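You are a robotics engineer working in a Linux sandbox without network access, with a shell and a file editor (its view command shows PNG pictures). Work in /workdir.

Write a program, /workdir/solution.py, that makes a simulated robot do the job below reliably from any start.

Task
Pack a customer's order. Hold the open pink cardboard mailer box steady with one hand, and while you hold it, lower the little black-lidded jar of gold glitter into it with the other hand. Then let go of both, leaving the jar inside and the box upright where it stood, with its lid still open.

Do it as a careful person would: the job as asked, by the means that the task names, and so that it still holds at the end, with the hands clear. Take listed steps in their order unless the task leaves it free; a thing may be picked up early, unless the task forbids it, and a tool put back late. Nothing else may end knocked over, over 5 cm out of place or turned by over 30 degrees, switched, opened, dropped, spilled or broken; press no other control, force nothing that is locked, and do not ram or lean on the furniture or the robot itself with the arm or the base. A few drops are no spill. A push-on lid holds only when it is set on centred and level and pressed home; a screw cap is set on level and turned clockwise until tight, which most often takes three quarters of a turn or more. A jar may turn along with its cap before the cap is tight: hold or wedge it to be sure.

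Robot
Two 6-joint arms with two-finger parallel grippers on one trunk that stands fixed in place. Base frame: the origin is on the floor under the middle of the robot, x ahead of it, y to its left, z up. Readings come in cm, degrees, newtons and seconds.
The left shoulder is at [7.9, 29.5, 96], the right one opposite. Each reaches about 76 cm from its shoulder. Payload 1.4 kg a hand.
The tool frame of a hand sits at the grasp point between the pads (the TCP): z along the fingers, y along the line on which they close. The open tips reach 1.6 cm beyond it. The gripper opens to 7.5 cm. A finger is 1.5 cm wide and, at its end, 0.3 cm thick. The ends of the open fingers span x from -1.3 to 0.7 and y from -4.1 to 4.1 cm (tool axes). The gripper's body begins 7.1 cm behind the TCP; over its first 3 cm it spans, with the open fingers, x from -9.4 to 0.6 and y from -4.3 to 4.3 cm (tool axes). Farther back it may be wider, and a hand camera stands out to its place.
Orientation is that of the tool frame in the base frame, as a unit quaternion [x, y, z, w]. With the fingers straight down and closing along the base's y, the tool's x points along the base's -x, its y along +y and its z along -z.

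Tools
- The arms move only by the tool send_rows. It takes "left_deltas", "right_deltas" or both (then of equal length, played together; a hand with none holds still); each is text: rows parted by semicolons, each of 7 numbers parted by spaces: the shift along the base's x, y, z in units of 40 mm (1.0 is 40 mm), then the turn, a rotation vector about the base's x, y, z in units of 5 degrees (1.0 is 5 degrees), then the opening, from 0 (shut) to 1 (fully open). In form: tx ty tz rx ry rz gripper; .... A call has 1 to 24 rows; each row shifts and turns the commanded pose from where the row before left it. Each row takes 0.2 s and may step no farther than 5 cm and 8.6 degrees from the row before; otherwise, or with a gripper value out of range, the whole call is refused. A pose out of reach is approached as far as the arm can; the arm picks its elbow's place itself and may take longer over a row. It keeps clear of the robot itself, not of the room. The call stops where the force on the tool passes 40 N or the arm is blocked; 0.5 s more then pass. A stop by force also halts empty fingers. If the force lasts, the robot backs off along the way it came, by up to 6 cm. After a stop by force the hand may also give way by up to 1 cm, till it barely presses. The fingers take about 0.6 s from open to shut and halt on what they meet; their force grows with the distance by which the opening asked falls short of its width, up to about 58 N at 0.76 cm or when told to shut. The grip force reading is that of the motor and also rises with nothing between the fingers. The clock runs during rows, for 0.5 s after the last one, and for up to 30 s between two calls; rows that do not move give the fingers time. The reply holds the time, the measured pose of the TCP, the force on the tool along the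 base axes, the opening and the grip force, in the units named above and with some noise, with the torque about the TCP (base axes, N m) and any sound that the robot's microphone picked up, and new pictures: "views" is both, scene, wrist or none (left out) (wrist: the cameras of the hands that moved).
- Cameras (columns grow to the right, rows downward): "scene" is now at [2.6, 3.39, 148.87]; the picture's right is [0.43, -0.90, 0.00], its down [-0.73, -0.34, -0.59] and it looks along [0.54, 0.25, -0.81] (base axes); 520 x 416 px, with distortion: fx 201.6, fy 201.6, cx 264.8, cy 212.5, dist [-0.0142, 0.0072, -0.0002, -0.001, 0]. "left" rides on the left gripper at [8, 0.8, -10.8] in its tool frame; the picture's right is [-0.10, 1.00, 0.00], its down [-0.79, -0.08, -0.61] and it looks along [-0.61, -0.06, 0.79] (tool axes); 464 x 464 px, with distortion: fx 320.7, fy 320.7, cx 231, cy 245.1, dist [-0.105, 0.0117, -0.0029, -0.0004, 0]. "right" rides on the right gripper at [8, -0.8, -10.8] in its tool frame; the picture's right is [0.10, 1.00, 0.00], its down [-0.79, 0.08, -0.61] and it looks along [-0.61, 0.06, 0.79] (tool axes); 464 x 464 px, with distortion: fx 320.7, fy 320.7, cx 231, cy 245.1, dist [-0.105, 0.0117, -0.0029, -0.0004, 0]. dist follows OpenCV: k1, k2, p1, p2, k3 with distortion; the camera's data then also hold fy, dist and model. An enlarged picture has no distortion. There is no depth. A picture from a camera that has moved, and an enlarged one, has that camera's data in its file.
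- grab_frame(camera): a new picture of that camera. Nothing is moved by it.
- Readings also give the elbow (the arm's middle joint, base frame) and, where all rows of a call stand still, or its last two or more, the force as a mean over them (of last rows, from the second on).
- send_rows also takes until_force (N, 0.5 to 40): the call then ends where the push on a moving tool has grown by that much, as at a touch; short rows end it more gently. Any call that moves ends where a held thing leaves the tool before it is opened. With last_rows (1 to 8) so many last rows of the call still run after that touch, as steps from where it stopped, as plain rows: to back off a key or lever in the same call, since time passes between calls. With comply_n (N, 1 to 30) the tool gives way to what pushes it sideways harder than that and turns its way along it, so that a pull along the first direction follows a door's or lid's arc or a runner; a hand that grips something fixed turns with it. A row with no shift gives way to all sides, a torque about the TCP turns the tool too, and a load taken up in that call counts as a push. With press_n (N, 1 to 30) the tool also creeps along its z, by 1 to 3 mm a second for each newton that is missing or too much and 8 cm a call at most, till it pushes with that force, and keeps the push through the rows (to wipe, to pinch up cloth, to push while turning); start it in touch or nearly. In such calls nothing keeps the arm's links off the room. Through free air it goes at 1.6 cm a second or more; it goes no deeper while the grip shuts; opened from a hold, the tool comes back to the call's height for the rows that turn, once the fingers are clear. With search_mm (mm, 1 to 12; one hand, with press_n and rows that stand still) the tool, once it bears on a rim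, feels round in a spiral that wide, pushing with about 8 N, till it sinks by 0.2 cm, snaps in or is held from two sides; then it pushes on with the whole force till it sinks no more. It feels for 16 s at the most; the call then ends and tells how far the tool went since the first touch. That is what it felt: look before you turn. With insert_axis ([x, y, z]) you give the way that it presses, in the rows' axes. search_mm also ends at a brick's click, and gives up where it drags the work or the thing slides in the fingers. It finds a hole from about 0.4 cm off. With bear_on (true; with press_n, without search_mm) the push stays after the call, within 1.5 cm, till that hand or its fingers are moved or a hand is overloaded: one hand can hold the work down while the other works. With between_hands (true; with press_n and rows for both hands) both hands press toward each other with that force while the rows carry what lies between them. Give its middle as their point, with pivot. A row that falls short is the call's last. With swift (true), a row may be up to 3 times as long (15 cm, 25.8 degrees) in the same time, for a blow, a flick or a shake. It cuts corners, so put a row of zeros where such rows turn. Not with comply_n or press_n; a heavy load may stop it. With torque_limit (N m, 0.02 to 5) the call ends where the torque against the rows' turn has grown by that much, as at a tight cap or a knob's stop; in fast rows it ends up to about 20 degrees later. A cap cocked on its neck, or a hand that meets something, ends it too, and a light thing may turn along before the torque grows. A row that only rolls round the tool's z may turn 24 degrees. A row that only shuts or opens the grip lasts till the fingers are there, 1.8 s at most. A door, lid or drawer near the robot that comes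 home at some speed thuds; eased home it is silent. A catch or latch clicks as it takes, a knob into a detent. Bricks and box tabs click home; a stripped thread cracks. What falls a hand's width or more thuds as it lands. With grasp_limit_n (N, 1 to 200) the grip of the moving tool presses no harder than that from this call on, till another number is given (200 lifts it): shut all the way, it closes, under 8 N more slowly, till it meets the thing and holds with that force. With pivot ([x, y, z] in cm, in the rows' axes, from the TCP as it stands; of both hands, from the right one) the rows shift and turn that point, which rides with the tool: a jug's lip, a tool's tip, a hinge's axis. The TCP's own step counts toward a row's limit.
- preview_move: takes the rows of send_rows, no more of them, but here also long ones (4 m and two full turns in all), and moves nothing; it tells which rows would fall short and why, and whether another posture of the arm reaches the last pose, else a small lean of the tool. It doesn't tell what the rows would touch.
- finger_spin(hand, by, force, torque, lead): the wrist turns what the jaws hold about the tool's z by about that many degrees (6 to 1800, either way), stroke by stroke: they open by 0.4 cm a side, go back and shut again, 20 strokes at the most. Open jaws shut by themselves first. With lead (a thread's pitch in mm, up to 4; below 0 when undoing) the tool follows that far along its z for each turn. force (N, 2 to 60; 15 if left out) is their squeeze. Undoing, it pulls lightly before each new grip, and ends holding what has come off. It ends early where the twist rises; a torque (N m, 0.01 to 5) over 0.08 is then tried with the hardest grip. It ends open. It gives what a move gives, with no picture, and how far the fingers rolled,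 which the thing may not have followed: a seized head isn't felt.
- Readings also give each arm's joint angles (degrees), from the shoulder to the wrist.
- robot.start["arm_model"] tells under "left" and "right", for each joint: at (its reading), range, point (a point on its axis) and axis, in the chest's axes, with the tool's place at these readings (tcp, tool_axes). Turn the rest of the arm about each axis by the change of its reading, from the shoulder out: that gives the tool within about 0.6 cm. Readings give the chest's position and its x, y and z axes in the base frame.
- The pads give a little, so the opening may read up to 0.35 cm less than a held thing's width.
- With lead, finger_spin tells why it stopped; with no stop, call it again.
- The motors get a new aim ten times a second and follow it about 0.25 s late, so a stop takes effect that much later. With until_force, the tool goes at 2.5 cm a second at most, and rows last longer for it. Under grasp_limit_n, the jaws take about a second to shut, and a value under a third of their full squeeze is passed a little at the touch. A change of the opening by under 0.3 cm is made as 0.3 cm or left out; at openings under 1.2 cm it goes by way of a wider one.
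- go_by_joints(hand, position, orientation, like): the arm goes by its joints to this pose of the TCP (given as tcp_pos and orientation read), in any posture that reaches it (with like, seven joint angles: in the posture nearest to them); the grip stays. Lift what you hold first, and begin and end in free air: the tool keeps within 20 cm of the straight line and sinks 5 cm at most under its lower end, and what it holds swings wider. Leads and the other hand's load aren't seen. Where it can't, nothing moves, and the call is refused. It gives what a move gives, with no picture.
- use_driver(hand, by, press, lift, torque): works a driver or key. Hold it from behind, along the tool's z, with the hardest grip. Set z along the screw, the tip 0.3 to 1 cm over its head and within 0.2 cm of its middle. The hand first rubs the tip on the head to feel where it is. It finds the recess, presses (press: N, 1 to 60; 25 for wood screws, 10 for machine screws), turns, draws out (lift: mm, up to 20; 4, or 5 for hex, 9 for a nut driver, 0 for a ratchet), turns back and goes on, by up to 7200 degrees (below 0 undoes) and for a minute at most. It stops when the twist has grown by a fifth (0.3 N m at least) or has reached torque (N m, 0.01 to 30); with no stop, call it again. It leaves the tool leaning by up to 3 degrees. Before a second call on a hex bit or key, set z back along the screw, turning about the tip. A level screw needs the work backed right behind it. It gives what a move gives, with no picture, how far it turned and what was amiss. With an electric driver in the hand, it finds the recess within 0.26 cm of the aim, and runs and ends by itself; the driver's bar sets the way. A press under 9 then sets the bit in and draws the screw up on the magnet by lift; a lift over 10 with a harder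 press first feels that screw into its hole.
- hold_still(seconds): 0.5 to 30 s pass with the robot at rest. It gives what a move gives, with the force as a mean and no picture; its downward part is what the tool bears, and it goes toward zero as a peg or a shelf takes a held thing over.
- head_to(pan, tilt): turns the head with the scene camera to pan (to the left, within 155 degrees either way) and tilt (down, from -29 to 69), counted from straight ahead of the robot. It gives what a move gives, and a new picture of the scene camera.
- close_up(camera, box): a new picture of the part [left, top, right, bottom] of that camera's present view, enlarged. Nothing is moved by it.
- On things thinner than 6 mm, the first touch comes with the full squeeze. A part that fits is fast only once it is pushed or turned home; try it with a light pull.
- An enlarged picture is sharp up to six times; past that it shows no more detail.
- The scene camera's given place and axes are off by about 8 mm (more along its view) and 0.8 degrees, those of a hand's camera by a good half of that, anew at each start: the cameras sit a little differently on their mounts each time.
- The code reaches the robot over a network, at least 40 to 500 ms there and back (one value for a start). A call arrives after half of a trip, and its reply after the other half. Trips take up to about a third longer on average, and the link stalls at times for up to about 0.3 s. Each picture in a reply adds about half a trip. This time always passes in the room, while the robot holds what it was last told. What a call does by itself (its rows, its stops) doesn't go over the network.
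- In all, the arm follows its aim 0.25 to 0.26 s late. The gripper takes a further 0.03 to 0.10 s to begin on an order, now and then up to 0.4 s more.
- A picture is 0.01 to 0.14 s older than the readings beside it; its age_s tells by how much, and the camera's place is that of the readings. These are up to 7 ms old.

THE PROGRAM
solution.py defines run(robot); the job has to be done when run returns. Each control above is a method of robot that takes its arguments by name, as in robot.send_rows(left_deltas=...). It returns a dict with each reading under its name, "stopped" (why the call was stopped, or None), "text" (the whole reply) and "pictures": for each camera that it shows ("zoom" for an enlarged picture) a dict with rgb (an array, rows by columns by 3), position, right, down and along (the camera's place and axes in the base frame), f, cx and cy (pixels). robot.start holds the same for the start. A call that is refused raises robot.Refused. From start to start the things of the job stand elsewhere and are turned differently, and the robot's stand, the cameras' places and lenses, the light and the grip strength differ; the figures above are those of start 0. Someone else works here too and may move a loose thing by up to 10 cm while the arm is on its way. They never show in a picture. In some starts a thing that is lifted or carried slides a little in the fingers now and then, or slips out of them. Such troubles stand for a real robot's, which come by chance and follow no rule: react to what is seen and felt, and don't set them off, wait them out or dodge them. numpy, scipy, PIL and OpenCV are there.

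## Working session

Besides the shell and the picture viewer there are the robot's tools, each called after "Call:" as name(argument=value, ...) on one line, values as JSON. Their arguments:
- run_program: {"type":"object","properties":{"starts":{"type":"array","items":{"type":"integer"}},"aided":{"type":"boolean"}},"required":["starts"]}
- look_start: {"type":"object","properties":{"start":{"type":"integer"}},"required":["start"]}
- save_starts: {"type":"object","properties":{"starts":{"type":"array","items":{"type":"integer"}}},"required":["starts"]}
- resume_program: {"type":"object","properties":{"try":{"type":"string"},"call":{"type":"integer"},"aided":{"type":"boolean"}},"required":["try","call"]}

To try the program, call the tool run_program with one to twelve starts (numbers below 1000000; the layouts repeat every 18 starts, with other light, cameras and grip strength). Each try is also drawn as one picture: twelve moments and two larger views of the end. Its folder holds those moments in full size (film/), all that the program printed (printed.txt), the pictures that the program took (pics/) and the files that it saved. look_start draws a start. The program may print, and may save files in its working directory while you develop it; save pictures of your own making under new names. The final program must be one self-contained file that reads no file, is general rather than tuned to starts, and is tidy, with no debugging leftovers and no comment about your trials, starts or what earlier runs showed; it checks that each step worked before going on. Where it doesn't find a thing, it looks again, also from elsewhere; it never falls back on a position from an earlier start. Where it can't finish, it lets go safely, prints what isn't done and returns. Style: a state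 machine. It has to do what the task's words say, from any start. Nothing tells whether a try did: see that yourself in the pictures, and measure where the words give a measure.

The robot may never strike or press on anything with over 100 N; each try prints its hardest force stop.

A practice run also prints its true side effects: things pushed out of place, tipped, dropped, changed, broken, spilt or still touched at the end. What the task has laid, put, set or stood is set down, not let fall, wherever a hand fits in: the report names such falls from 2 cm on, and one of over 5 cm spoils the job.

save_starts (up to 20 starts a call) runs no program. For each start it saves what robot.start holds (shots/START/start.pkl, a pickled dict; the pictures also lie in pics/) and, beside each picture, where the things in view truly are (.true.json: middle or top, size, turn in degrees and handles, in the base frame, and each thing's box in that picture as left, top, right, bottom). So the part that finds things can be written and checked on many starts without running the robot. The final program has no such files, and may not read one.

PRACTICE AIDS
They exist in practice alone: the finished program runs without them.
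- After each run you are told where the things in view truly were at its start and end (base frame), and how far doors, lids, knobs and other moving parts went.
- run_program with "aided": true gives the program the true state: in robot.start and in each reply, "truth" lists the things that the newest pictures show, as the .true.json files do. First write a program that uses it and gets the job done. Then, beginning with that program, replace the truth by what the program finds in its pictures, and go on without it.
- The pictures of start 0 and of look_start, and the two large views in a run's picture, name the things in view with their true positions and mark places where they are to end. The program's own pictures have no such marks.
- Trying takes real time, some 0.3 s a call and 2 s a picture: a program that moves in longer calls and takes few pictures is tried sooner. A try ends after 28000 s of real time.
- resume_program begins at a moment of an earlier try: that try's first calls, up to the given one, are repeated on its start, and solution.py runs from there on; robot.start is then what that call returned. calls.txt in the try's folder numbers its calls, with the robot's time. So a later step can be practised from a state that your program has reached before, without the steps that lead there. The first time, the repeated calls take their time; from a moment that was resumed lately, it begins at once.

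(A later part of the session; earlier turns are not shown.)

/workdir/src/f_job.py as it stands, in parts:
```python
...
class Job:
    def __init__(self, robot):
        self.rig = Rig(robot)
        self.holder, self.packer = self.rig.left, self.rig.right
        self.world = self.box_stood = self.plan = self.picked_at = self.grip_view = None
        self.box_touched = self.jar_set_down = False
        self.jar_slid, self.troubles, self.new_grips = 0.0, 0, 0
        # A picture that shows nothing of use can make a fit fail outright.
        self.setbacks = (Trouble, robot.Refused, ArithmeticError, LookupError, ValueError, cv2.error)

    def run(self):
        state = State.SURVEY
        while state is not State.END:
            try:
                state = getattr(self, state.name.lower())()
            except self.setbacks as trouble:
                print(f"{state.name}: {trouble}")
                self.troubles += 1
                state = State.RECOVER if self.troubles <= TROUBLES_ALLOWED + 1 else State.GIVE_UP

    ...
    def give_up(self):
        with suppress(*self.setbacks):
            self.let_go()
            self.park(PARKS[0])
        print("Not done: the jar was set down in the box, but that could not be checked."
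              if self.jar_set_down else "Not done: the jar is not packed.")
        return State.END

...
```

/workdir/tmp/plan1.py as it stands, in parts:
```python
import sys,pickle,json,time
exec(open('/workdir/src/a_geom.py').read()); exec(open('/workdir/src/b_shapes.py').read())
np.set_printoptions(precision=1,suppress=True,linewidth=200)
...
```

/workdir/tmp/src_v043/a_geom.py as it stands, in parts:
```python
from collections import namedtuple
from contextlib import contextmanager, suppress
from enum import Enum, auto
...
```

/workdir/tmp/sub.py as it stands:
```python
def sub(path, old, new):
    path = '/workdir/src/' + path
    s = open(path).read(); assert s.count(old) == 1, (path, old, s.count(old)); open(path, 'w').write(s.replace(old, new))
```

Call:
run_program(starts=[397,400,401,405,409,412], aided=true)

```text
start 397: the program ran to its end; ended at 129 s after 64 calls; force stops 0; side effects: none; picture: runs/044_start397/film.png
truly, at the start (base frame, cm): mailer box middle [45.9, 10.2, 78.0], turned 145.0 degrees; glitter jar middle [54.0, -8.0, 77.6], turned -90.0 degrees; mailer lid middle [52.5, 5.6, 85.9], turned to 115.0 degrees (shut 0.0, open 115.0); lid middle [54.0, -8.0, 79.1], turned -90.0 degrees; kitchen scale tare button middle [67.4, 10.5, 77.9], slid to -0.0 (shut 0.0, open 0.2)
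truly, at the end (base frame, cm): mailer box middle [46.1, 10.4, 78.0], turned 145.0 degrees; glitter jar middle [44.3, 8.3, 78.0], turned -130.0 degrees; lid middle [44.3, 8.3, 79.5], turned -130.0 degrees
truly, parts that move: mailer lid turns from 0 (shut) to 115 (open) degrees: 115 at the start, 115 to 115 on the way, 115 at the end; kitchen scale tare button slides from 0 (shut) to 2 (open) mm: -0 at the start, -0 to -0 on the way, -0 at the end; blue pouch zip turns from 0 (shut) to 70 (open) degrees: -0 at the start, -0 to -0 on the way, -0 at the end
FAULT box [6.6 4.4 0. ]
HOLD_BOX: the box is not where it was
Done: the jar is in the box, which stands open where it stood.

start 400: the program ran to its end; ended at 133 s after 67 calls; force stops 0; side effects: none; picture: runs/044_start400/film.png
truly, at the start (base frame, cm): mailer box middle [44.6, 13.9, 78.0], turned 21.0 degrees; glitter jar middle [54.0, -8.0, 77.6], turned -90.0 degrees; mailer lid middle [37.0, 11.0, 85.9], turned to 115.0 degrees (shut 0.0, open 115.0); lid middle [54.0, -8.0, 79.1], turned -90.0 degrees; kitchen scale tare button middle [67.4, 10.5, 77.9], slid to -0.0 (shut 0.0, open 0.2)
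truly, at the end (base frame, cm): mailer box middle [44.7, 14.0, 78.0], turned 20.0 degrees; glitter jar middle [46.0, 10.3, 78.0], turned -71.0 degrees; mailer lid middle [37.1, 11.3, 85.9], turned to 115.0 degrees (shut 0.0, open 115.0); lid middle [46.0, 10.3, 79.5], turned -71.0 degrees
truly, parts that move: mailer lid turns from 0 (shut) to 115 (open) degrees: 115 at the start, 114.8 to 115 on the way, 115 at the end; kitchen scale tare button slides from 0 (shut) to 2 (open) mm: -0 at the start, -0 to -0 on the way, -0 at the end; blue pouch zip turns from 0 (shut) to 70 (open) degrees: -0 at the start, -0 to -0 on the way, -0 at the end
FAULT box [ 5.  -0.6  0. ]
HOLD_BOX: the box is not where it was
Done: the jar is in the box, which stands open where it stood.

start 401: the program ran to its end; ended at 110 s after 67 calls; force stops 0; side effects: none; picture: runs/044_start401/film.png
truly, at the start (base frame, cm): mailer box middle [43.2, 10.8, 78.0], turned 171.0 degrees; glitter jar middle [54.0, -3.0, 77.6], turned -90.0 degrees; mailer lid middle [51.2, 9.6, 85.9], turned to 115.0 degrees (shut 0.0, open 115.0); lid middle [54.0, -3.0, 79.1], turned -90.0 degrees
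truly, at the end (base frame, cm): mailer box middle [43.3, 10.8, 78.0], turned 172.0 degrees; glitter jar middle [42.9, 7.5, 78.0], turned -101.0 degrees; lid middle [42.9, 7.5, 79.5], turned -101.0 degrees; mailer lid middle [51.3, 9.6, 85.9], turned to 115.0 degrees (shut 0.0, open 115.0)
truly, parts that move: mailer lid turns from 0 (shut) to 115 (open) degrees: 115 at the start, 114.7 to 115 on the way, 115 at the end; kitchen scale tare button slides from 0 (shut) to 2 (open) mm: -0 at the start, -0 to -0 on the way, -0 at the end; blue pouch zip turns from 0 (shut) to 70 (open) degrees: -0 at the start, -0 to -0 on the way, -0 at the end
FAULT box [-6.7 -6.8  0. ]
HOLD_BOX: the box is not where it was
Done: the jar is in the box, which stands open where it stood.

start 405: the program ran to its end; ended at 121 s after 64 calls; force stops 0; side effects: none; picture: runs/044_start405/film.png
truly, at the start (base frame, cm): mailer box middle [38.5, 7.2, 78.0], turned -9.0 degrees; glitter jar middle [49.0, -13.0, 77.6], turned -90.0 degrees; mailer lid middle [30.5, 8.5, 85.9], turned to 115.0 degrees (shut 0.0, open 115.0); lid middle [49.0, -13.0, 79.1], turned -90.0 degrees; kitchen scale tare button middle [62.4, 5.5, 77.9], slid to -0.0 (shut 0.0, open 0.2)
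truly, at the end (base frame, cm): mailer box middle [38.5, 7.2, 78.0], turned -9.0 degrees; glitter jar middle [38.4, 5.1, 78.0], turned -95.0 degrees; mailer lid middle [30.5, 8.5, 85.9], turned to 115.0 degrees (shut 0.0, open 115.0)
truly, parts that move: mailer lid turns from 0 (shut) to 115 (open) degrees: 115 at the start, 115 to 115 on the way, 115 at the end; kitchen scale tare button slides from 0 (shut) to 2 (open) mm: -0 at the start, -0 to -0 on the way, -0 at the end; blue pouch zip turns from 0 (shut) to 70 (open) degrees: -0 at the start, -0 to -0 on the way, -0 at the end
FAULT box [ 1.4 -6.6  0. ]
HOLD_BOX: the box is not where it was
Done: the jar is in the box, which stands open where it stood.

start 409: the program ran to its end; ended at 115 s after 63 calls; force stops 0; side effects: none; picture: runs/044_start409/film.png
truly, at the start (base frame, cm): mailer box middle [45.6, 18.0, 78.0], turned 171.0 degrees; glitter jar middle [49.0, -8.0, 77.6], turned -90.0 degrees; mailer lid middle [53.6, 16.7, 85.9], turned to 115.0 degrees (shut 0.0, open 115.0); lid middle [49.0, -8.0, 79.1], turned -90.0 degrees; kitchen scale tare button middle [62.4, 10.5, 77.9], slid to -0.0 (shut 0.0, open 0.2); kitchen scale middle [71.0, 16.0, 76.9], turned -90.0 degrees
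truly, at the end (base frame, cm): mailer box middle [45.7, 17.9, 78.0], turned 171.0 degrees; glitter jar middle [45.1, 15.2, 78.0], turned -91.0 degrees; lid middle [45.1, 15.2, 79.5], turned -91.0 degrees; mailer lid middle [53.7, 16.7, 85.9], turned to 115.0 degrees (shut 0.0, open 115.0)
truly, parts that move: mailer lid turns from 0 (shut) to 115 (open) degrees: 115 at the start, 115 to 115 on the way, 115 at the end; kitchen scale tare button slides from 0 (shut) to 2 (open) mm: -0 at the start, -0 to -0 on the way, -0 at the end; blue pouch zip turns from 0 (shut) to 70 (open) degrees: -0 at the start, -0 to -0 on the way, -0 at the end
FAULT box [3.3 8.8 0. ]
HOLD_BOX: the box is not where it was
Done: the jar is in the box, which stands open where it stood.

start 412: the program ran to its end; ended at 117 s after 62 calls; force stops 0; side effects: none; picture: runs/044_start412/film.png
truly, at the start (base frame, cm): mailer box middle [45.5, -10.7, 78.0], turned -33.0 degrees; glitter jar middle [32.5, -36.8, 77.6], turned -135.0 degrees; mailer lid middle [38.8, -6.3, 85.9], turned to 115.0 degrees (shut 0.0, open 115.0); lid middle [32.5, -36.8, 79.1], turned -135.0 degrees; kitchen scale tare button middle [55.1, -33.2, 77.9], slid to -0.0 (shut 0.0, open 0.2); plastic spoon middle [38.5, -62.3, 80.5], turned 178.0 degrees; mixing tub middle [36.1, -64.4, 79.9], turned -121.0 degrees; kitchen scale middle [65.1, -35.4, 76.9], turned -135.0 degrees; work towel middle [37.3, -72.7, 76.3], its own corners [[45.2, -38.0, 76.3], [2.8, -80.4, 76.3], [29.6, -107.4, 76.3], [72.0, -64.9, 76.3]], 100% lying open
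truly, at the end (base frame, cm): mailer box middle [45.4, -10.3, 78.0], turned -36.0 degrees; glitter jar middle [43.6, -12.3, 78.0], turned -134.0 degrees; plastic spoon middle [38.5, -62.3, 80.5], turned 178.0 degrees; mixing tub middle [36.1, -64.4, 79.9], turned -121.0 degrees; blue pouch zip middle [28.9, -72.5, 76.8], turned to -0.0 degrees (shut 0.0, open 70.0); pigment pouch middle [24.7, -72.7, 76.8], turned -87.0 degrees; work towel middle [37.3, -72.7, 76.3], its own corners [[45.2, -38.0, 76.3], [2.8, -80.4, 76.3], [29.6, -107.4, 76.3], [72.0, -64.9, 76.3]], 100% lying open; lid middle [43.6, -12.3, 79.5], turned -134.0 degrees; mailer lid middle [38.8, -5.5, 85.9], turned to 115.0 degrees (shut 0.0, open 115.0)
truly, parts that move: mailer lid turns from 0 (shut) to 115 (open) degrees: 115 at the start, 115 to 115 on the way, 115 at the end; kitchen scale tare button slides from 0 (shut) to 2 (open) mm: -0 at the start, -0 to -0 on the way, -0 at the end; blue pouch zip turns from 0 (shut) to 70 (open) degrees: -0 at the start, -0 to -0 on the way, -0 at the end
FAULT box [-6.7  7.2  0. ]
HOLD_BOX: the box is not where it was
Done: the jar is in the box, which stands open where it stood.
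```

```bash
cd /workdir && python3 - <<'E'
import sys; sys.path.insert(0,'tmp')
from sub import sub
sub('f_job.py','''        # A picture that shows nothing of use can make a fit fail outright.
        self.setbacks = (Trouble, robot.Refused, ArithmeticError, LookupError, ValueError, cv2.error)
''','')
sub('f_job.py','''            except self.setbacks as trouble:
''','''            except Exception as trouble:        # whatever goes wrong, the hands have to let go safely
''')
sub('f_job.py','with suppress(*self.setbacks):','with suppress(Exception):')
sub('a_geom.py','''from collections import namedtuple
''','''"""Packs the jar of glitter into the open mailer box while the other hand holds the box.

The head's camera finds the box and the jar. A planner picks a pinch on the box's wall and a way
to grip and set down the jar that leave room for both arms and for the lid. Each hand corrects its
own readings by fitting the box's outline in its camera. The state machine is the class Job.
Lengths are in cm and angles in degrees, in the base frame.
"""
from collections import namedtuple
''')
E
./build.sh; python3 -m pyflakes solution.py 2>&1 | head; grep -n -i "start\b\|starts\|trial\|debug\|truth\|open(\|pickle\|TODO" solution.py | cut -c1-150; awk 'length>125' solution.py | wc -l; python3 - <<'E'
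import ast,re
s=open('/workdir/solution.py').read(); t=ast.parse(s)
names=[n.name for n in ast.walk(t) if isinstance(n,(ast.FunctionDef,ast.ClassDef))]+[x.id for n in t.body if isinstance(n,ast.Assign) for tg in n.targets for x in ast.walk(tg) if isinstance(x,ast.Name)]
attrs=set(re.findall(r'self\.(\w+)',s))
print('used once:',[n for n in set(names)|attrs if len(re.findall(r'\b'+n+r'\b',s))<2])
E
```

```text
1412 solution.py
python3.13: No module named pyflakes
225:    def strip(start, end, half):
227:        return [start - side, start + side, end + side, end - side]
761:def plan_route(world, limb, start, goal, opening, other, with_jar=False):
762:    """Stances that lead from start to goal with room to spare, and the least gap on the way.
778:    ends = [np.r_[goal[:3], start[3] + wrap(goal[3] - start[3]) + extra, goal[4:]] for extra in (0, -360, 360)]
779:    corners = np.array([np.linspace(start, end, 4) for end in ends])
843:        self.robot, self.reading = robot, robot.start
865:        start = rig.robot.start
866:        super().__init__(Arm(start["arm_model"][name], chest_of(start)))
867:        self.rig, self.name, self.opening = rig, name, start[name + "_grip_width"]
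868:        self.mount = tool_of(start, name).inverse() @ View(start["pictures"][name]).pose
870:        self.command = tool_of(start, name)
1218:                self.locate(hand, hand.view(self.rig.robot.start["pictures"][hand.name]), 1.5)
6
used once: ['recover', 'plan_packing', 'lower_jar', 'put_jar_back', 'sight_box', 'pick_jar', 'release_box', 'give_up', 'plan_all', 'lift_jar', 'release_jar', 'survey', '__matmul__', 'carry_jar', 'check', 'hold_box', 'straighten_box']
```

Call:
run_program(starts=[70002,70021,70040,70059,70078,70097,70116,70135,70154,70173,70192,70211])

```text
start 70002: the program ran to its end; ended at 106 s after 57 calls; force stops 0; side effects: none; picture: runs/045_start70002/film.png
truly, at the start (base frame, cm): mailer box middle [38.0, 14.9, 78.0], turned -172.0 degrees; glitter jar middle [49.0, -8.0, 77.6], turned -90.0 degrees; mailer lid middle [46.0, 16.0, 85.9], turned to 115.0 degrees (shut 0.0, open 115.0); lid middle [49.0, -8.0, 79.1], turned -90.0 degrees
truly, at the end (base frame, cm): mailer box middle [38.0, 15.1, 78.0], turned -172.0 degrees; glitter jar middle [38.5, 12.4, 78.0], turned -90.0 degrees; mailer lid middle [46.0, 16.2, 85.9], turned to 115.0 degrees (shut 0.0, open 115.0); lid middle [38.5, 12.4, 79.5], turned -90.0 degrees
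truly, parts that move: mailer lid turns from 0 (shut) to 115 (open) degrees: 115 at the start, 115 to 115 on the way, 115 at the end; kitchen scale tare button slides from 0 (shut) to 2 (open) mm: -0 at the start, -0 to -0 on the way, -0 at the end; blue pouch zip turns from 0 (shut) to 70 (open) degrees: -0 at the start, -0 to -0 on the way, -0 at the end
Done: the jar is in the box, which stands open where it stood.

start 70021: the program ran to its end; ended at 116 s after 59 calls; force stops 0; side effects: none; picture: runs/045_start70021/film.png
truly, at the start (base frame, cm): mailer box middle [45.9, 10.2, 78.0], turned 145.0 degrees; glitter jar middle [54.0, -8.0, 77.6], turned -90.0 degrees; mailer lid middle [52.5, 5.6, 85.9], turned to 115.0 degrees (shut 0.0, open 115.0); lid middle [54.0, -8.0, 79.1], turned -90.0 degrees
truly, at the end (base frame, cm): mailer box middle [46.0, 10.3, 78.0], turned 145.0 degrees; glitter jar middle [44.1, 7.7, 78.0], turned -131.0 degrees
truly, parts that move: mailer lid turns from 0 (shut) to 115 (open) degrees: 115 at the start, 115 to 115 on the way, 115 at the end; kitchen scale tare button slides from 0 (shut) to 2 (open) mm: -0 at the start, -0 to -0 on the way, -0 at the end; blue pouch zip turns from 0 (shut) to 70 (open) degrees: -0 at the start, -0 to -0 on the way, -0 at the end
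Done: the jar is in the box, which stands open where it stood.

start 70040: the program ran to its end; ended at 120 s after 57 calls; force stops 0; side effects: none; picture: runs/045_start70040/film.png
truly, at the start (base frame, cm): mailer box middle [42.2, 13.4, 78.0], turned -113.0 degrees; glitter jar middle [49.0, -8.0, 77.6], turned -90.0 degrees; mailer lid middle [45.3, 20.8, 85.9], turned to 115.0 degrees (shut 0.0, open 115.0); lid middle [49.0, -8.0, 79.1], turned -90.0 degrees; kitchen scale tare button middle [62.4, 10.5, 77.9], slid to -0.0 (shut 0.0, open 0.2)
truly, at the end (base frame, cm): mailer box middle [42.3, 13.5, 78.0], turned -113.0 degrees; glitter jar middle [45.0, 13.7, 78.0], turned -88.0 degrees; mailer lid middle [45.3, 20.9, 85.9], turned to 115.0 degrees (shut 0.0, open 115.0); lid middle [45.0, 13.7, 79.5], turned -88.0 degrees
truly, parts that move: mailer lid turns from 0 (shut) to 115 (open) degrees: 115 at the start, 115 to 115 on the way, 115 at the end; kitchen scale tare button slides from 0 (shut) to 2 (open) mm: -0 at the start, -0 to -0 on the way, -0 at the end; blue pouch zip turns from 0 (shut) to 70 (open) degrees: -0 at the start, -0 to -0 on the way, -0 at the end
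Done: the jar is in the box, which stands open where it stood.

start 70059: the program ran to its end; ended at 115 s after 57 calls; force stops 0; side effects: none; picture: runs/045_start70059/film.png
truly, at the start (base frame, cm): mailer box middle [50.6, 14.1, 78.0], turned -56.0 degrees; glitter jar middle [59.0, -13.0, 77.6], turned -90.0 degrees; mailer lid middle [46.0, 20.8, 85.9], turned to 115.0 degrees (shut 0.0, open 115.0); lid middle [59.0, -13.0, 79.1], turned -90.0 degrees
truly, at the end (base frame, cm): mailer box middle [50.8, 14.4, 78.0], turned -56.0 degrees; glitter jar middle [48.1, 12.9, 78.0], turned -90.0 degrees; mailer lid middle [46.3, 21.1, 85.9], turned to 115.0 degrees (shut 0.0, open 115.0); lid middle [48.1, 12.9, 79.5], turned -90.0 degrees
truly, parts that move: mailer lid turns from 0 (shut) to 115 (open) degrees: 115 at the start, 115 to 115 on the way, 115 at the end; kitchen scale tare button slides from 0 (shut) to 2 (open) mm: -0 at the start, -0 to -0 on the way, -0 at the end; blue pouch zip turns from 0 (shut) to 70 (open) degrees: -0 at the start, -0 to -0 on the way, -0 at the end
Done: the jar is in the box, which stands open where it stood.

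start 70078: the program ran to its end; ended at 119 s after 60 calls; force stops 0; side effects: none; picture: runs/045_start70078/film.png
truly, at the start (base frame, cm): mailer box middle [44.6, 13.9, 78.0], turned 21.0 degrees; glitter jar middle [54.0, -8.0, 77.6], turned -90.0 degrees; mailer lid middle [37.0, 11.0, 85.9], turned to 115.0 degrees (shut 0.0, open 115.0); lid middle [54.0, -8.0, 79.1], turned -90.0 degrees
truly, at the end (base frame, cm): mailer box middle [44.7, 14.0, 78.0], turned 21.0 degrees; glitter jar middle [46.3, 11.4, 78.0], turned -80.0 degrees; mailer lid middle [37.1, 11.1, 85.9], turned to 115.0 degrees (shut 0.0, open 115.0); lid middle [46.3, 11.4, 79.5], turned -80.0 degrees
truly, parts that move: mailer lid turns from 0 (shut) to 115 (open) degrees: 115 at the start, 115 to 115 on the way, 115 at the end; kitchen scale tare button slides from 0 (shut) to 2 (open) mm: -0 at the start, -0 to -0 on the way, -0 at the end; blue pouch zip turns from 0 (shut) to 70 (open) degrees: -0 at the start, -0 to -0 on the way, -0 at the end
Done: the jar is in the box, which stands open where it stood.

start 70097: the program ran to its end; ended at 105 s after 57 calls; force stops 0; side effects: none; picture: runs/045_start70097/film.png
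truly, at the start (base frame, cm): mailer box middle [43.2, 10.8, 78.0], turned 171.0 degrees; glitter jar middle [54.0, -3.0, 77.6], turned -90.0 degrees; mailer lid middle [51.2, 9.6, 85.9], turned to 115.0 degrees (shut 0.0, open 115.0); lid middle [54.0, -3.0, 79.1], turned -90.0 degrees; kitchen scale tare button middle [67.4, 15.5, 77.9], slid to -0.0 (shut 0.0, open 0.2)
truly, at the end (base frame, cm): mailer box middle [43.3, 10.8, 78.0], turned 172.0 degrees; glitter jar middle [42.7, 7.6, 78.0], turned -102.0 degrees; lid middle [42.7, 7.6, 79.5], turned -102.0 degrees; mailer lid middle [51.3, 9.7, 85.9], turned to 115.0 degrees (shut 0.0, open 115.0)
truly, parts that move: mailer lid turns from 0 (shut) to 115 (open) degrees: 115 at the start, 115 to 115 on the way, 115 at the end; kitchen scale tare button slides from 0 (shut) to 2 (open) mm: -0 at the start, -0 to -0 on the way, -0 at the end; blue pouch zip turns from 0 (shut) to 70 (open) degrees: -0 at the start, -0 to -0 on the way, -0 at the end
Done: the jar is in the box, which stands open where it stood.

start 70116: the program ran to its end; ended at 105 s after 63 calls; force stops 0; side effects: none; picture: runs/045_start70116/film.png
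truly, at the start (base frame, cm): mailer box middle [53.5, 20.2, 78.0], turned 156.0 degrees; glitter jar middle [54.0, -8.0, 77.6], turned -90.0 degrees; lid middle [54.0, -8.0, 79.1], turned -90.0 degrees; mailer lid middle [60.9, 16.9, 85.9], turned to 115.0 degrees (shut 0.0, open 115.0)
truly, at the end (base frame, cm): mailer box middle [53.4, 20.1, 78.0], turned 156.0 degrees; glitter jar middle [52.5, 17.5, 78.0], turned -91.0 degrees; lid middle [52.5, 17.5, 79.5], turned -91.0 degrees
truly, parts that move: mailer lid turns from 0 (shut) to 115 (open) degrees: 115 at the start, 115 to 115 on the way, 115 at the end; kitchen scale tare button slides from 0 (shut) to 2 (open) mm: -0 at the start, -0 to -0 on the way, -0 at the end; blue pouch zip turns from 0 (shut) to 70 (open) degrees: -0 at the start, -0 to -0 on the way, -0 at the end
Done: the jar is in the box, which stands open where it stood.

start 70135: the program ran to its end; ended at 106 s after 60 calls; force stops 0; side effects: none; picture: runs/045_start70135/film.png
truly, at the start (base frame, cm): mailer box middle [56.5, 11.5, 78.0], turned -10.0 degrees; glitter jar middle [59.0, -8.0, 77.6], turned -90.0 degrees; mailer lid middle [48.5, 12.9, 85.9], turned to 115.0 degrees (shut 0.0, open 115.0); lid middle [59.0, -8.0, 79.1], turned -90.0 degrees
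truly, at the end (base frame, cm): mailer box middle [56.4, 11.4, 78.0], turned -10.0 degrees; glitter jar middle [57.0, 8.1, 78.0], turned -90.0 degrees; mailer lid middle [48.4, 12.8, 85.9], turned to 115.0 degrees (shut 0.0, open 115.0)
truly, parts that move: mailer lid turns from 0 (shut) to 115 (open) degrees: 115 at the start, 115 to 115 on the way, 115 at the end; kitchen scale tare button slides from 0 (shut) to 2 (open) mm: -0 at the start, -0 to -0 on the way, -0 at the end; blue pouch zip turns from 0 (shut) to 70 (open) degrees: -0 at the start, -0 to -0 on the way, -0 at the end
Done: the jar is in the box, which stands open where it stood.

start 70154: the program ran to its end; ended at 109 s after 64 calls; force stops 0; side effects: none; picture: runs/045_start70154/film.png
truly, at the start (base frame, cm): mailer box middle [46.1, 9.7, 78.0], turned 26.0 degrees; glitter jar middle [54.0, -8.0, 77.6], turned -90.0 degrees; mailer lid middle [38.8, 6.2, 85.9], turned to 115.0 degrees (shut 0.0, open 115.0); lid middle [54.0, -8.0, 79.1], turned -90.0 degrees; kitchen scale tare button middle [67.4, 10.5, 77.9], slid to -0.0 (shut 0.0, open 0.2)
truly, at the end (base frame, cm): mailer box middle [46.0, 10.2, 78.0], turned 27.0 degrees; glitter jar middle [48.6, 7.6, 78.0], turned -80.0 degrees; mailer lid middle [38.8, 6.6, 85.9], turned to 115.0 degrees (shut 0.0, open 115.0)
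truly, parts that move: mailer lid turns from 0 (shut) to 115 (open) degrees: 115 at the start, 115 to 115 on the way, 115 at the end; kitchen scale tare button slides from 0 (shut) to 2 (open) mm: -0 at the start, -0 to -0 on the way, -0 at the end; blue pouch zip turns from 0 (shut) to 70 (open) degrees: -0 at the start, -0 to -0 on the way, -0 at the end
Done: the jar is in the box, which stands open where it stood.

start 70173: the program ran to its end; ended at 107 s after 59 calls; force stops 0; side effects: none; picture: runs/045_start70173/film.png
truly, at the start (base frame, cm): mailer box middle [38.5, 7.2, 78.0], turned -9.0 degrees; glitter jar middle [49.0, -13.0, 77.6], turned -90.0 degrees; mailer lid middle [30.5, 8.5, 85.9], turned to 115.0 degrees (shut 0.0, open 115.0); lid middle [49.0, -13.0, 79.1], turned -90.0 degrees; kitchen scale tare button middle [62.4, 5.5, 77.9], slid to -0.0 (shut 0.0, open 0.2)
truly, at the end (base frame, cm): mailer box middle [38.6, 7.3, 78.0], turned -9.0 degrees; glitter jar middle [37.8, 4.5, 78.0], turned -94.0 degrees; mailer lid middle [30.6, 8.5, 85.9], turned to 115.0 degrees (shut 0.0, open 115.0)
truly, parts that move: mailer lid turns from 0 (shut) to 115 (open) degrees: 115 at the start, 114.9 to 115 on the way, 115 at the end; kitchen scale tare button slides from 0 (shut) to 2 (open) mm: -0 at the start, -0 to -0 on the way, -0 at the end; blue pouch zip turns from 0 (shut) to 70 (open) degrees: -0 at the start, -0 to -0 on the way, -0 at the end
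Done: the jar is in the box, which stands open where it stood.

start 70192: the program ran to its end; ended at 126 s after 57 calls; force stops 0; side effects: none; picture: runs/045_start70192/film.png
truly, at the start (base frame, cm): mailer box middle [46.4, 9.8, 78.0], turned -68.0 degrees; glitter jar middle [54.0, -8.0, 77.6], turned -90.0 degrees; mailer lid middle [43.4, 17.3, 85.9], turned to 115.0 degrees (shut 0.0, open 115.0); lid middle [54.0, -8.0, 79.1], turned -90.0 degrees; kitchen scale tare button middle [67.4, 10.5, 77.9], slid to -0.0 (shut 0.0, open 0.2)
truly, at the end (base frame, cm): mailer box middle [46.6, 10.4, 78.0], turned -71.0 degrees; glitter jar middle [43.6, 9.6, 78.0], turned -90.0 degrees; mailer lid middle [44.0, 18.1, 85.9], turned to 115.0 degrees (shut 0.0, open 115.0); lid middle [43.6, 9.6, 79.5], turned -90.0 degrees
truly, parts that move: mailer lid turns from 0 (shut) to 115 (open) degrees: 115 at the start, 115 to 115 on the way, 115 at the end; kitchen scale tare button slides from 0 (shut) to 2 (open) mm: -0 at the start, -0 to -0 on the way, -0 at the end; blue pouch zip turns from 0 (shut) to 70 (open) degrees: -0 at the start, -0 to -0 on the way, -0 at the end
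Done: the jar is in the box, which stands open where it stood.

start 70211: the program ran to its end; ended at 110 s after 60 calls; force stops 0; side effects: none; picture: runs/045_start70211/film.png
truly, at the start (base frame, cm): mailer box middle [48.1, 16.4, 78.0], turned -140.0 degrees; glitter jar middle [54.0, -3.0, 77.6], turned -90.0 degrees; mailer lid middle [54.3, 21.6, 85.9], turned to 115.0 degrees (shut 0.0, open 115.0); lid middle [54.0, -3.0, 79.1], turned -90.0 degrees
truly, at the end (base frame, cm): mailer box middle [48.1, 16.4, 78.0], turned -140.0 degrees; glitter jar middle [51.1, 16.1, 78.0], turned -88.0 degrees; mailer lid middle [54.2, 21.6, 85.9], turned to 115.0 degrees (shut 0.0, open 115.0); lid middle [51.1, 16.1, 79.5], turned -88.0 degrees
truly, parts that move: mailer lid turns from 0 (shut) to 115 (open) degrees: 115 at the start, 115 to 115 on the way, 115 at the end; kitchen scale tare button slides from 0 (shut) to 2 (open) mm: -0 at the start, -0 to -0 on the way, -0 at the end; blue pouch zip turns from 0 (shut) to 70 (open) degrees: -0 at the start, -0 to -0 on the way, -0 at the end
Done: the jar is in the box, which stands open where it stood.
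```

Call:
run_program(starts=[70230,70249,70268,70287,70306,70325,810015,810200,811811,812703,813615,814507])

```text
start 70230: the program ran to its end; ended at 105 s after 58 calls; force stops 0; side effects: none; picture: runs/046_start70230/film.png
truly, at the start (base frame, cm): mailer box middle [37.4, 3.3, 78.0], turned 6.0 degrees; glitter jar middle [49.0, -8.0, 77.6], turned -90.0 degrees; mailer lid middle [29.4, 2.5, 85.9], turned to 115.0 degrees (shut 0.0, open 115.0); lid middle [49.0, -8.0, 79.1], turned -90.0 degrees; kitchen scale tare button middle [62.4, 10.5, 77.9], slid to -0.0 (shut 0.0, open 0.2); plastic spoon middle [71.3, -21.9, 80.5], turned -137.0 degrees
truly, at the end (base frame, cm): mailer box middle [37.3, 3.3, 78.0], turned 7.0 degrees; glitter jar middle [37.4, -0.1, 78.0], turned -89.0 degrees; mailer lid middle [29.3, 2.4, 85.9], turned to 115.0 degrees (shut 0.0, open 115.0)
truly, parts that move: mailer lid turns from 0 (shut) to 115 (open) degrees: 115 at the start, 115 to 115 on the way, 115 at the end; kitchen scale tare button slides from 0 (shut) to 2 (open) mm: -0 at the start, -0 to -0 on the way, -0 at the end; blue pouch zip turns from 0 (shut) to 70 (open) degrees: -0 at the start, -0 to -0 on the way, -0 at the end
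Done: the jar is in the box, which stands open where it stood.

start 70249: the program ran to its end; ended at 104 s after 56 calls; force stops 0; side effects: none; picture: runs/046_start70249/film.png
truly, at the start (base frame, cm): mailer box middle [45.6, 18.0, 78.0], turned 171.0 degrees; glitter jar middle [49.0, -8.0, 77.6], turned -90.0 degrees; mailer lid middle [53.6, 16.7, 85.9], turned to 115.0 degrees (shut 0.0, open 115.0); lid middle [49.0, -8.0, 79.1], turned -90.0 degrees; kitchen scale tare button middle [62.4, 10.5, 77.9], slid to -0.0 (shut 0.0, open 0.2); kitchen scale middle [71.0, 16.0, 76.9], turned -90.0 degrees
truly, at the end (base frame, cm): mailer box middle [45.5, 18.2, 78.0], turned 170.0 degrees; glitter jar middle [45.2, 15.3, 78.0], turned -99.0 degrees; lid middle [45.2, 15.3, 79.5], turned -99.0 degrees; mailer lid middle [53.5, 16.7, 85.9], turned to 115.0 degrees (shut 0.0, open 115.0)
truly, parts that move: mailer lid turns from 0 (shut) to 115 (open) degrees: 115 at the start, 115 to 115 on the way, 115 at the end; kitchen scale tare button slides from 0 (shut) to 2 (open) mm: -0 at the start, -0 to -0 on the way, -0 at the end; blue pouch zip turns from 0 (shut) to 70 (open) degrees: -0 at the start, -0 to -0 on the way, -0 at the end
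Done: the jar is in the box, which stands open where it stood.

start 70268: the program ran to its end; ended at 104 s after 57 calls; force stops 0; side effects: none; picture: runs/046_start70268/film.png
truly, at the start (base frame, cm): mailer box middle [55.1, 12.1, 78.0], turned -174.0 degrees; glitter jar middle [54.0, -3.0, 77.6], turned -90.0 degrees; lid middle [54.0, -3.0, 79.1], turned -90.0 degrees; mailer lid middle [63.1, 12.9, 85.9], turned to 115.0 degrees (shut 0.0, open 115.0)
truly, at the end (base frame, cm): mailer box middle [55.1, 12.2, 78.0], turned -174.0 degrees; glitter jar middle [55.8, 9.0, 78.0], turned -90.0 degrees
truly, parts that move: mailer lid turns from 0 (shut) to 115 (open) degrees: 115 at the start, 115 to 115 on the way, 115 at the end; blue pouch zip turns from 0 (shut) to 70 (open) degrees: -0 at the start, -0 to -0 on the way, -0 at the end; kitchen scale tare button slides from 0 (shut) to 2 (open) mm: -0 at the start, -0 to -0 on the way, -0 at the end
Done: the jar is in the box, which stands open where it stood.

start 70287: the program ran to its end; ended at 132 s after 59 calls; force stops 0; side effects: none; picture: runs/046_start70287/film.png
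truly, at the start (base frame, cm): mailer box middle [47.5, 8.5, 78.0], turned -100.0 degrees; glitter jar middle [49.0, -8.0, 77.6], turned -90.0 degrees; mailer lid middle [48.9, 16.5, 85.9], turned to 115.0 degrees (shut 0.0, open 115.0); lid middle [49.0, -8.0, 79.1], turned -90.0 degrees; kitchen scale tare button middle [62.4, 10.5, 77.9], slid to -0.0 (shut 0.0, open 0.2); kitchen scale middle [71.0, 16.0, 76.9], turned -90.0 degrees; plastic spoon middle [71.3, -21.9, 80.5], turned -137.0 degrees
truly, at the end (base frame, cm): mailer box middle [47.3, 8.4, 78.0], turned -99.0 degrees; glitter jar middle [50.7, 8.8, 78.0], turned -91.0 degrees; mailer lid middle [48.6, 16.4, 85.9], turned to 115.0 degrees (shut 0.0, open 115.0)
truly, parts that move: mailer lid turns from 0 (shut) to 115 (open) degrees: 115 at the start, 114.6 to 115 on the way, 115 at the end; kitchen scale tare button slides from 0 (shut) to 2 (open) mm: -0 at the start, -0 to -0 on the way, -0 at the end; blue pouch zip turns from 0 (shut) to 70 (open) degrees: -0 at the start, -0 to -0 on the way, -0 at the end
Done: the jar is in the box, which stands open where it stood.

start 70306: the program ran to its end; ended at 110 s after 58 calls; force stops 0; side effects: none; picture: runs/046_start70306/film.png
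truly, at the start (base frame, cm): mailer box middle [45.5, -10.7, 78.0], turned -33.0 degrees; glitter jar middle [32.5, -36.8, 77.6], turned -135.0 degrees; lid middle [32.5, -36.8, 79.1], turned -135.0 degrees; mailer lid middle [38.8, -6.3, 85.9], turned to 115.0 degrees (shut 0.0, open 115.0); kitchen scale tare button middle [55.1, -33.2, 77.9], slid to -0.0 (shut 0.0, open 0.2); plastic spoon middle [38.5, -62.3, 80.5], turned 178.0 degrees; mixing tub middle [36.1, -64.4, 79.9], turned -121.0 degrees; kitchen scale middle [65.1, -35.4, 76.9], turned -135.0 degrees
truly, at the end (base frame, cm): mailer box middle [45.1, -10.2, 78.0], turned -38.0 degrees; glitter jar middle [43.3, -12.7, 78.0], turned -133.0 degrees; plastic spoon middle [38.5, -62.3, 80.5], turned 178.0 degrees; mixing tub middle [36.1, -64.4, 79.9], turned -121.0 degrees; kitchen scale tare button middle [55.1, -33.2, 77.9], slid to -0.0 (shut 0.0, open 0.2); blue pouch zip middle [28.9, -72.5, 76.8], turned to -0.0 degrees (shut 0.0, open 70.0); pigment pouch middle [24.7, -72.7, 76.8], turned -87.0 degrees; lid middle [43.3, -12.7, 79.5], turned -133.0 degrees; work towel middle [37.3, -72.7, 76.3], its own corners [[45.2, -38.0, 76.3], [2.8, -80.4, 76.3], [29.6, -107.4, 76.3], [72.0, -64.9, 76.3]], 100% lying open; mailer lid middle [38.7, -5.3, 85.9], turned to 115.0 degrees (shut 0.0, open 115.0)
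truly, parts that move: mailer lid turns from 0 (shut) to 115 (open) degrees: 115 at the start, 115 to 115 on the way, 115 at the end; kitchen scale tare button slides from 0 (shut) to 2 (open) mm: -0 at the start, -0 to -0 on the way, -0 at the end; blue pouch zip turns from 0 (shut) to 70 (open) degrees: -0 at the start, -0 to -0 on the way, -0 at the end
Done: the jar is in the box, which stands open where it stood.

start 70325: the program ran to its end; ended at 102 s after 56 calls; force stops 0; side effects: none; picture: runs/046_start70325/film.png
truly, at the start (base frame, cm): mailer box middle [48.9, 17.3, 78.0], turned -20.0 degrees; glitter jar middle [54.0, -13.0, 77.6], turned -90.0 degrees; mailer lid middle [41.3, 20.1, 85.9], turned to 115.0 degrees (shut 0.0, open 115.0); lid middle [54.0, -13.0, 79.1], turned -90.0 degrees; kitchen scale tare button middle [67.4, 5.5, 77.9], slid to -0.0 (shut 0.0, open 0.2)
truly, at the end (base frame, cm): mailer box middle [48.8, 17.3, 78.0], turned -21.0 degrees; glitter jar middle [47.6, 14.6, 78.0], turned -89.0 degrees; mailer lid middle [41.2, 20.2, 85.9], turned to 115.0 degrees (shut 0.0, open 115.0); lid middle [47.6, 14.6, 79.5], turned -89.0 degrees
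truly, parts that move: mailer lid turns from 0 (shut) to 115 (open) degrees: 115 at the start, 114.8 to 115 on the way, 115 at the end; kitchen scale tare button slides from 0 (shut) to 2 (open) mm: -0 at the start, -0 to -0 on the way, -0 at the end; blue pouch zip turns from 0 (shut) to 70 (open) degrees: -0 at the start, -0 to -0 on the way, -0 at the end
Done: the jar is in the box, which stands open where it stood.

start 810015: the program ran to its end; ended at 123 s after 66 calls; force stops 0; side effects: none; picture: runs/046_start810015/film.png
truly, at the start (base frame, cm): mailer box middle [47.5, 8.5, 78.0], turned -100.0 degrees; glitter jar middle [49.0, -8.0, 77.6], turned -90.0 degrees; mailer lid middle [48.9, 16.5, 85.9], turned to 115.0 degrees (shut 0.0, open 115.0); lid middle [49.0, -8.0, 79.1], turned -90.0 degrees; kitchen scale tare button middle [62.4, 10.5, 77.9], slid to -0.0 (shut 0.0, open 0.2); plastic spoon middle [71.3, -21.9, 80.5], turned -137.0 degrees; kitchen scale middle [71.0, 16.0, 76.9], turned -90.0 degrees
truly, at the end (base frame, cm): mailer box middle [47.5, 8.7, 78.0], turned -100.0 degrees; glitter jar middle [51.5, 10.8, 78.0], turned -119.0 degrees; mailer lid middle [48.8, 16.7, 85.9], turned to 115.0 degrees (shut 0.0, open 115.0)
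truly, parts that move: mailer lid turns from 0 (shut) to 115 (open) degrees: 115 at the start, 115 to 115 on the way, 115 at the end; kitchen scale tare button slides from 0 (shut) to 2 (open) mm: -0 at the start, -0 to -0 on the way, -0 at the end; blue pouch zip turns from 0 (shut) to 70 (open) degrees: -0 at the start, -0 to -0 on the way, -0 at the end
Done: the jar is in the box, which stands open where it stood.

start 810200: the program ran to its end; ended at 122 s after 59 calls; force stops 0; side effects: none; picture: runs/046_start810200/film.png
truly, at the start (base frame, cm): mailer box middle [42.2, 13.4, 78.0], turned -113.0 degrees; glitter jar middle [49.0, -8.0, 77.6], turned -90.0 degrees; mailer lid middle [45.3, 20.8, 85.9], turned to 115.0 degrees (shut 0.0, open 115.0); lid middle [49.0, -8.0, 79.1], turned -90.0 degrees; kitchen scale tare button middle [62.4, 10.5, 77.9], slid to -0.0 (shut 0.0, open 0.2)
truly, at the end (base frame, cm): mailer box middle [42.3, 13.5, 78.0], turned -113.0 degrees; glitter jar middle [45.0, 14.1, 78.0], turned -92.0 degrees; mailer lid middle [45.5, 20.9, 85.9], turned to 115.0 degrees (shut 0.0, open 115.0); lid middle [45.0, 14.1, 79.5], turned -92.0 degrees
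truly, parts that move: mailer lid turns from 0 (shut) to 115 (open) degrees: 115 at the start, 115 to 115 on the way, 115 at the end; kitchen scale tare button slides from 0 (shut) to 2 (open) mm: -0 at the start, -0 to -0 on the way, -0 at the end; blue pouch zip turns from 0 (shut) to 70 (open) degrees: -0 at the start, -0 to -0 on the way, -0 at the end
Done: the jar is in the box, which stands open where it stood.

start 811811: the program ran to its end; ended at 128 s after 60 calls; force stops 0; side effects: none; picture: runs/046_start811811/film.png
truly, at the start (base frame, cm): mailer box middle [48.1, 16.4, 78.0], turned -140.0 degrees; glitter jar middle [54.0, -3.0, 77.6], turned -90.0 degrees; mailer lid middle [54.3, 21.6, 85.9], turned to 115.0 degrees (shut 0.0, open 115.0); lid middle [54.0, -3.0, 79.1], turned -90.0 degrees
truly, at the end (base frame, cm): mailer box middle [47.8, 16.2, 78.0], turned -140.0 degrees; glitter jar middle [51.1, 16.0, 78.0], turned -90.0 degrees; mailer lid middle [54.0, 21.4, 85.9], turned to 114.6 degrees (shut 0.0, open 115.0); lid middle [51.1, 16.0, 79.5], turned -90.0 degrees
truly, parts that move: mailer lid turns from 0 (shut) to 115 (open) degrees: 115 at the start, 114.5 to 115 on the way, 114.6 at the end; kitchen scale tare button slides from 0 (shut) to 2 (open) mm: -0 at the start, -0 to -0 on the way, -0 at the end; blue pouch zip turns from 0 (shut) to 70 (open) degrees: -0 at the start, -0 to -0 on the way, -0 at the end
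Done: the jar is in the box, which stands open where it stood.

start 812703: the program ran to its end; ended at 107 s after 60 calls; force stops 0; side effects: none; picture: runs/046_start812703/film.png
truly, at the start (base frame, cm): mailer box middle [50.6, 14.1, 78.0], turned -56.0 degrees; glitter jar middle [59.0, -13.0, 77.6], turned -90.0 degrees; mailer lid middle [46.0, 20.8, 85.9], turned to 115.0 degrees (shut 0.0, open 115.0); lid middle [59.0, -13.0, 79.1], turned -90.0 degrees
truly, at the end (base frame, cm): mailer box middle [50.8, 13.5, 78.0], turned -53.0 degrees; glitter jar middle [48.1, 12.0, 78.0], turned -90.0 degrees; mailer lid middle [46.1, 19.8, 85.9], turned to 113.5 degrees (shut 0.0, open 115.0); lid middle [48.1, 12.0, 79.5], turned -90.0 degrees
truly, parts that move: mailer lid turns from 0 (shut) to 115 (open) degrees: 115 at the start, 113.5 to 115 on the way, 113.5 at the end; kitchen scale tare button slides from 0 (shut) to 2 (open) mm: -0 at the start, -0 to -0 on the way, -0 at the end; blue pouch zip turns from 0 (shut) to 70 (open) degrees: -0 at the start, -0 to -0 on the way, -0 at the end
Done: the jar is in the box, which stands open where it stood.

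start 813615: the program ran to its end; ended at 110 s after 62 calls; force stops 0; side effects: none; picture: runs/046_start813615/film.png
truly, at the start (base frame, cm): mailer box middle [47.5, 8.5, 78.0], turned -100.0 degrees; glitter jar middle [49.0, -8.0, 77.6], turned -90.0 degrees; mailer lid middle [48.9, 16.5, 85.9], turned to 115.0 degrees (shut 0.0, open 115.0); lid middle [49.0, -8.0, 79.1], turned -90.0 degrees; kitchen scale tare button middle [62.4, 10.5, 77.9], slid to -0.0 (shut 0.0, open 0.2)
truly, at the end (base frame, cm): mailer box middle [47.5, 8.3, 78.0], turned -100.0 degrees; glitter jar middle [50.8, 9.0, 78.0], turned -91.0 degrees; mailer lid middle [48.9, 16.2, 85.9], turned to 115.0 degrees (shut 0.0, open 115.0)
truly, parts that move: mailer lid turns from 0 (shut) to 115 (open) degrees: 115 at the start, 114.6 to 115 on the way, 115 at the end; kitchen scale tare button slides from 0 (shut) to 2 (open) mm: -0 at the start, -0 to -0 on the way, -0 at the end; blue pouch zip turns from 0 (shut) to 70 (open) degrees: -0 at the start, -0 to -0 on the way, -0 at the end
Done: the jar is in the box, which stands open where it stood.

start 814507: the program ran to its end; ended at 114 s after 65 calls; force stops 0; side effects: none; picture: runs/046_start814507/film.png
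truly, at the start (base frame, cm): mailer box middle [56.5, 11.5, 78.0], turned -10.0 degrees; glitter jar middle [59.0, -8.0, 77.6], turned -90.0 degrees; mailer lid middle [48.5, 12.9, 85.9], turned to 115.0 degrees (shut 0.0, open 115.0); lid middle [59.0, -8.0, 79.1], turned -90.0 degrees
truly, at the end (base frame, cm): mailer box middle [56.6, 11.5, 78.0], turned -10.0 degrees; glitter jar middle [55.9, 8.3, 78.0], turned -90.0 degrees; mailer lid middle [48.8, 12.9, 85.9], turned to 114.2 degrees (shut 0.0, open 115.0)
truly, parts that move: mailer lid turns from 0 (shut) to 115 (open) degrees: 115 at the start, 114.2 to 115 on the way, 114.2 at the end; kitchen scale tare button slides from 0 (shut) to 2 (open) mm: -0 at the start, -0 to -0 on the way, -0 at the end; blue pouch zip turns from 0 (shut) to 70 (open) degrees: -0 at the start, -0 to -0 on the way, -0 at the end
Done: the jar is in the box, which stands open where it stood.
```

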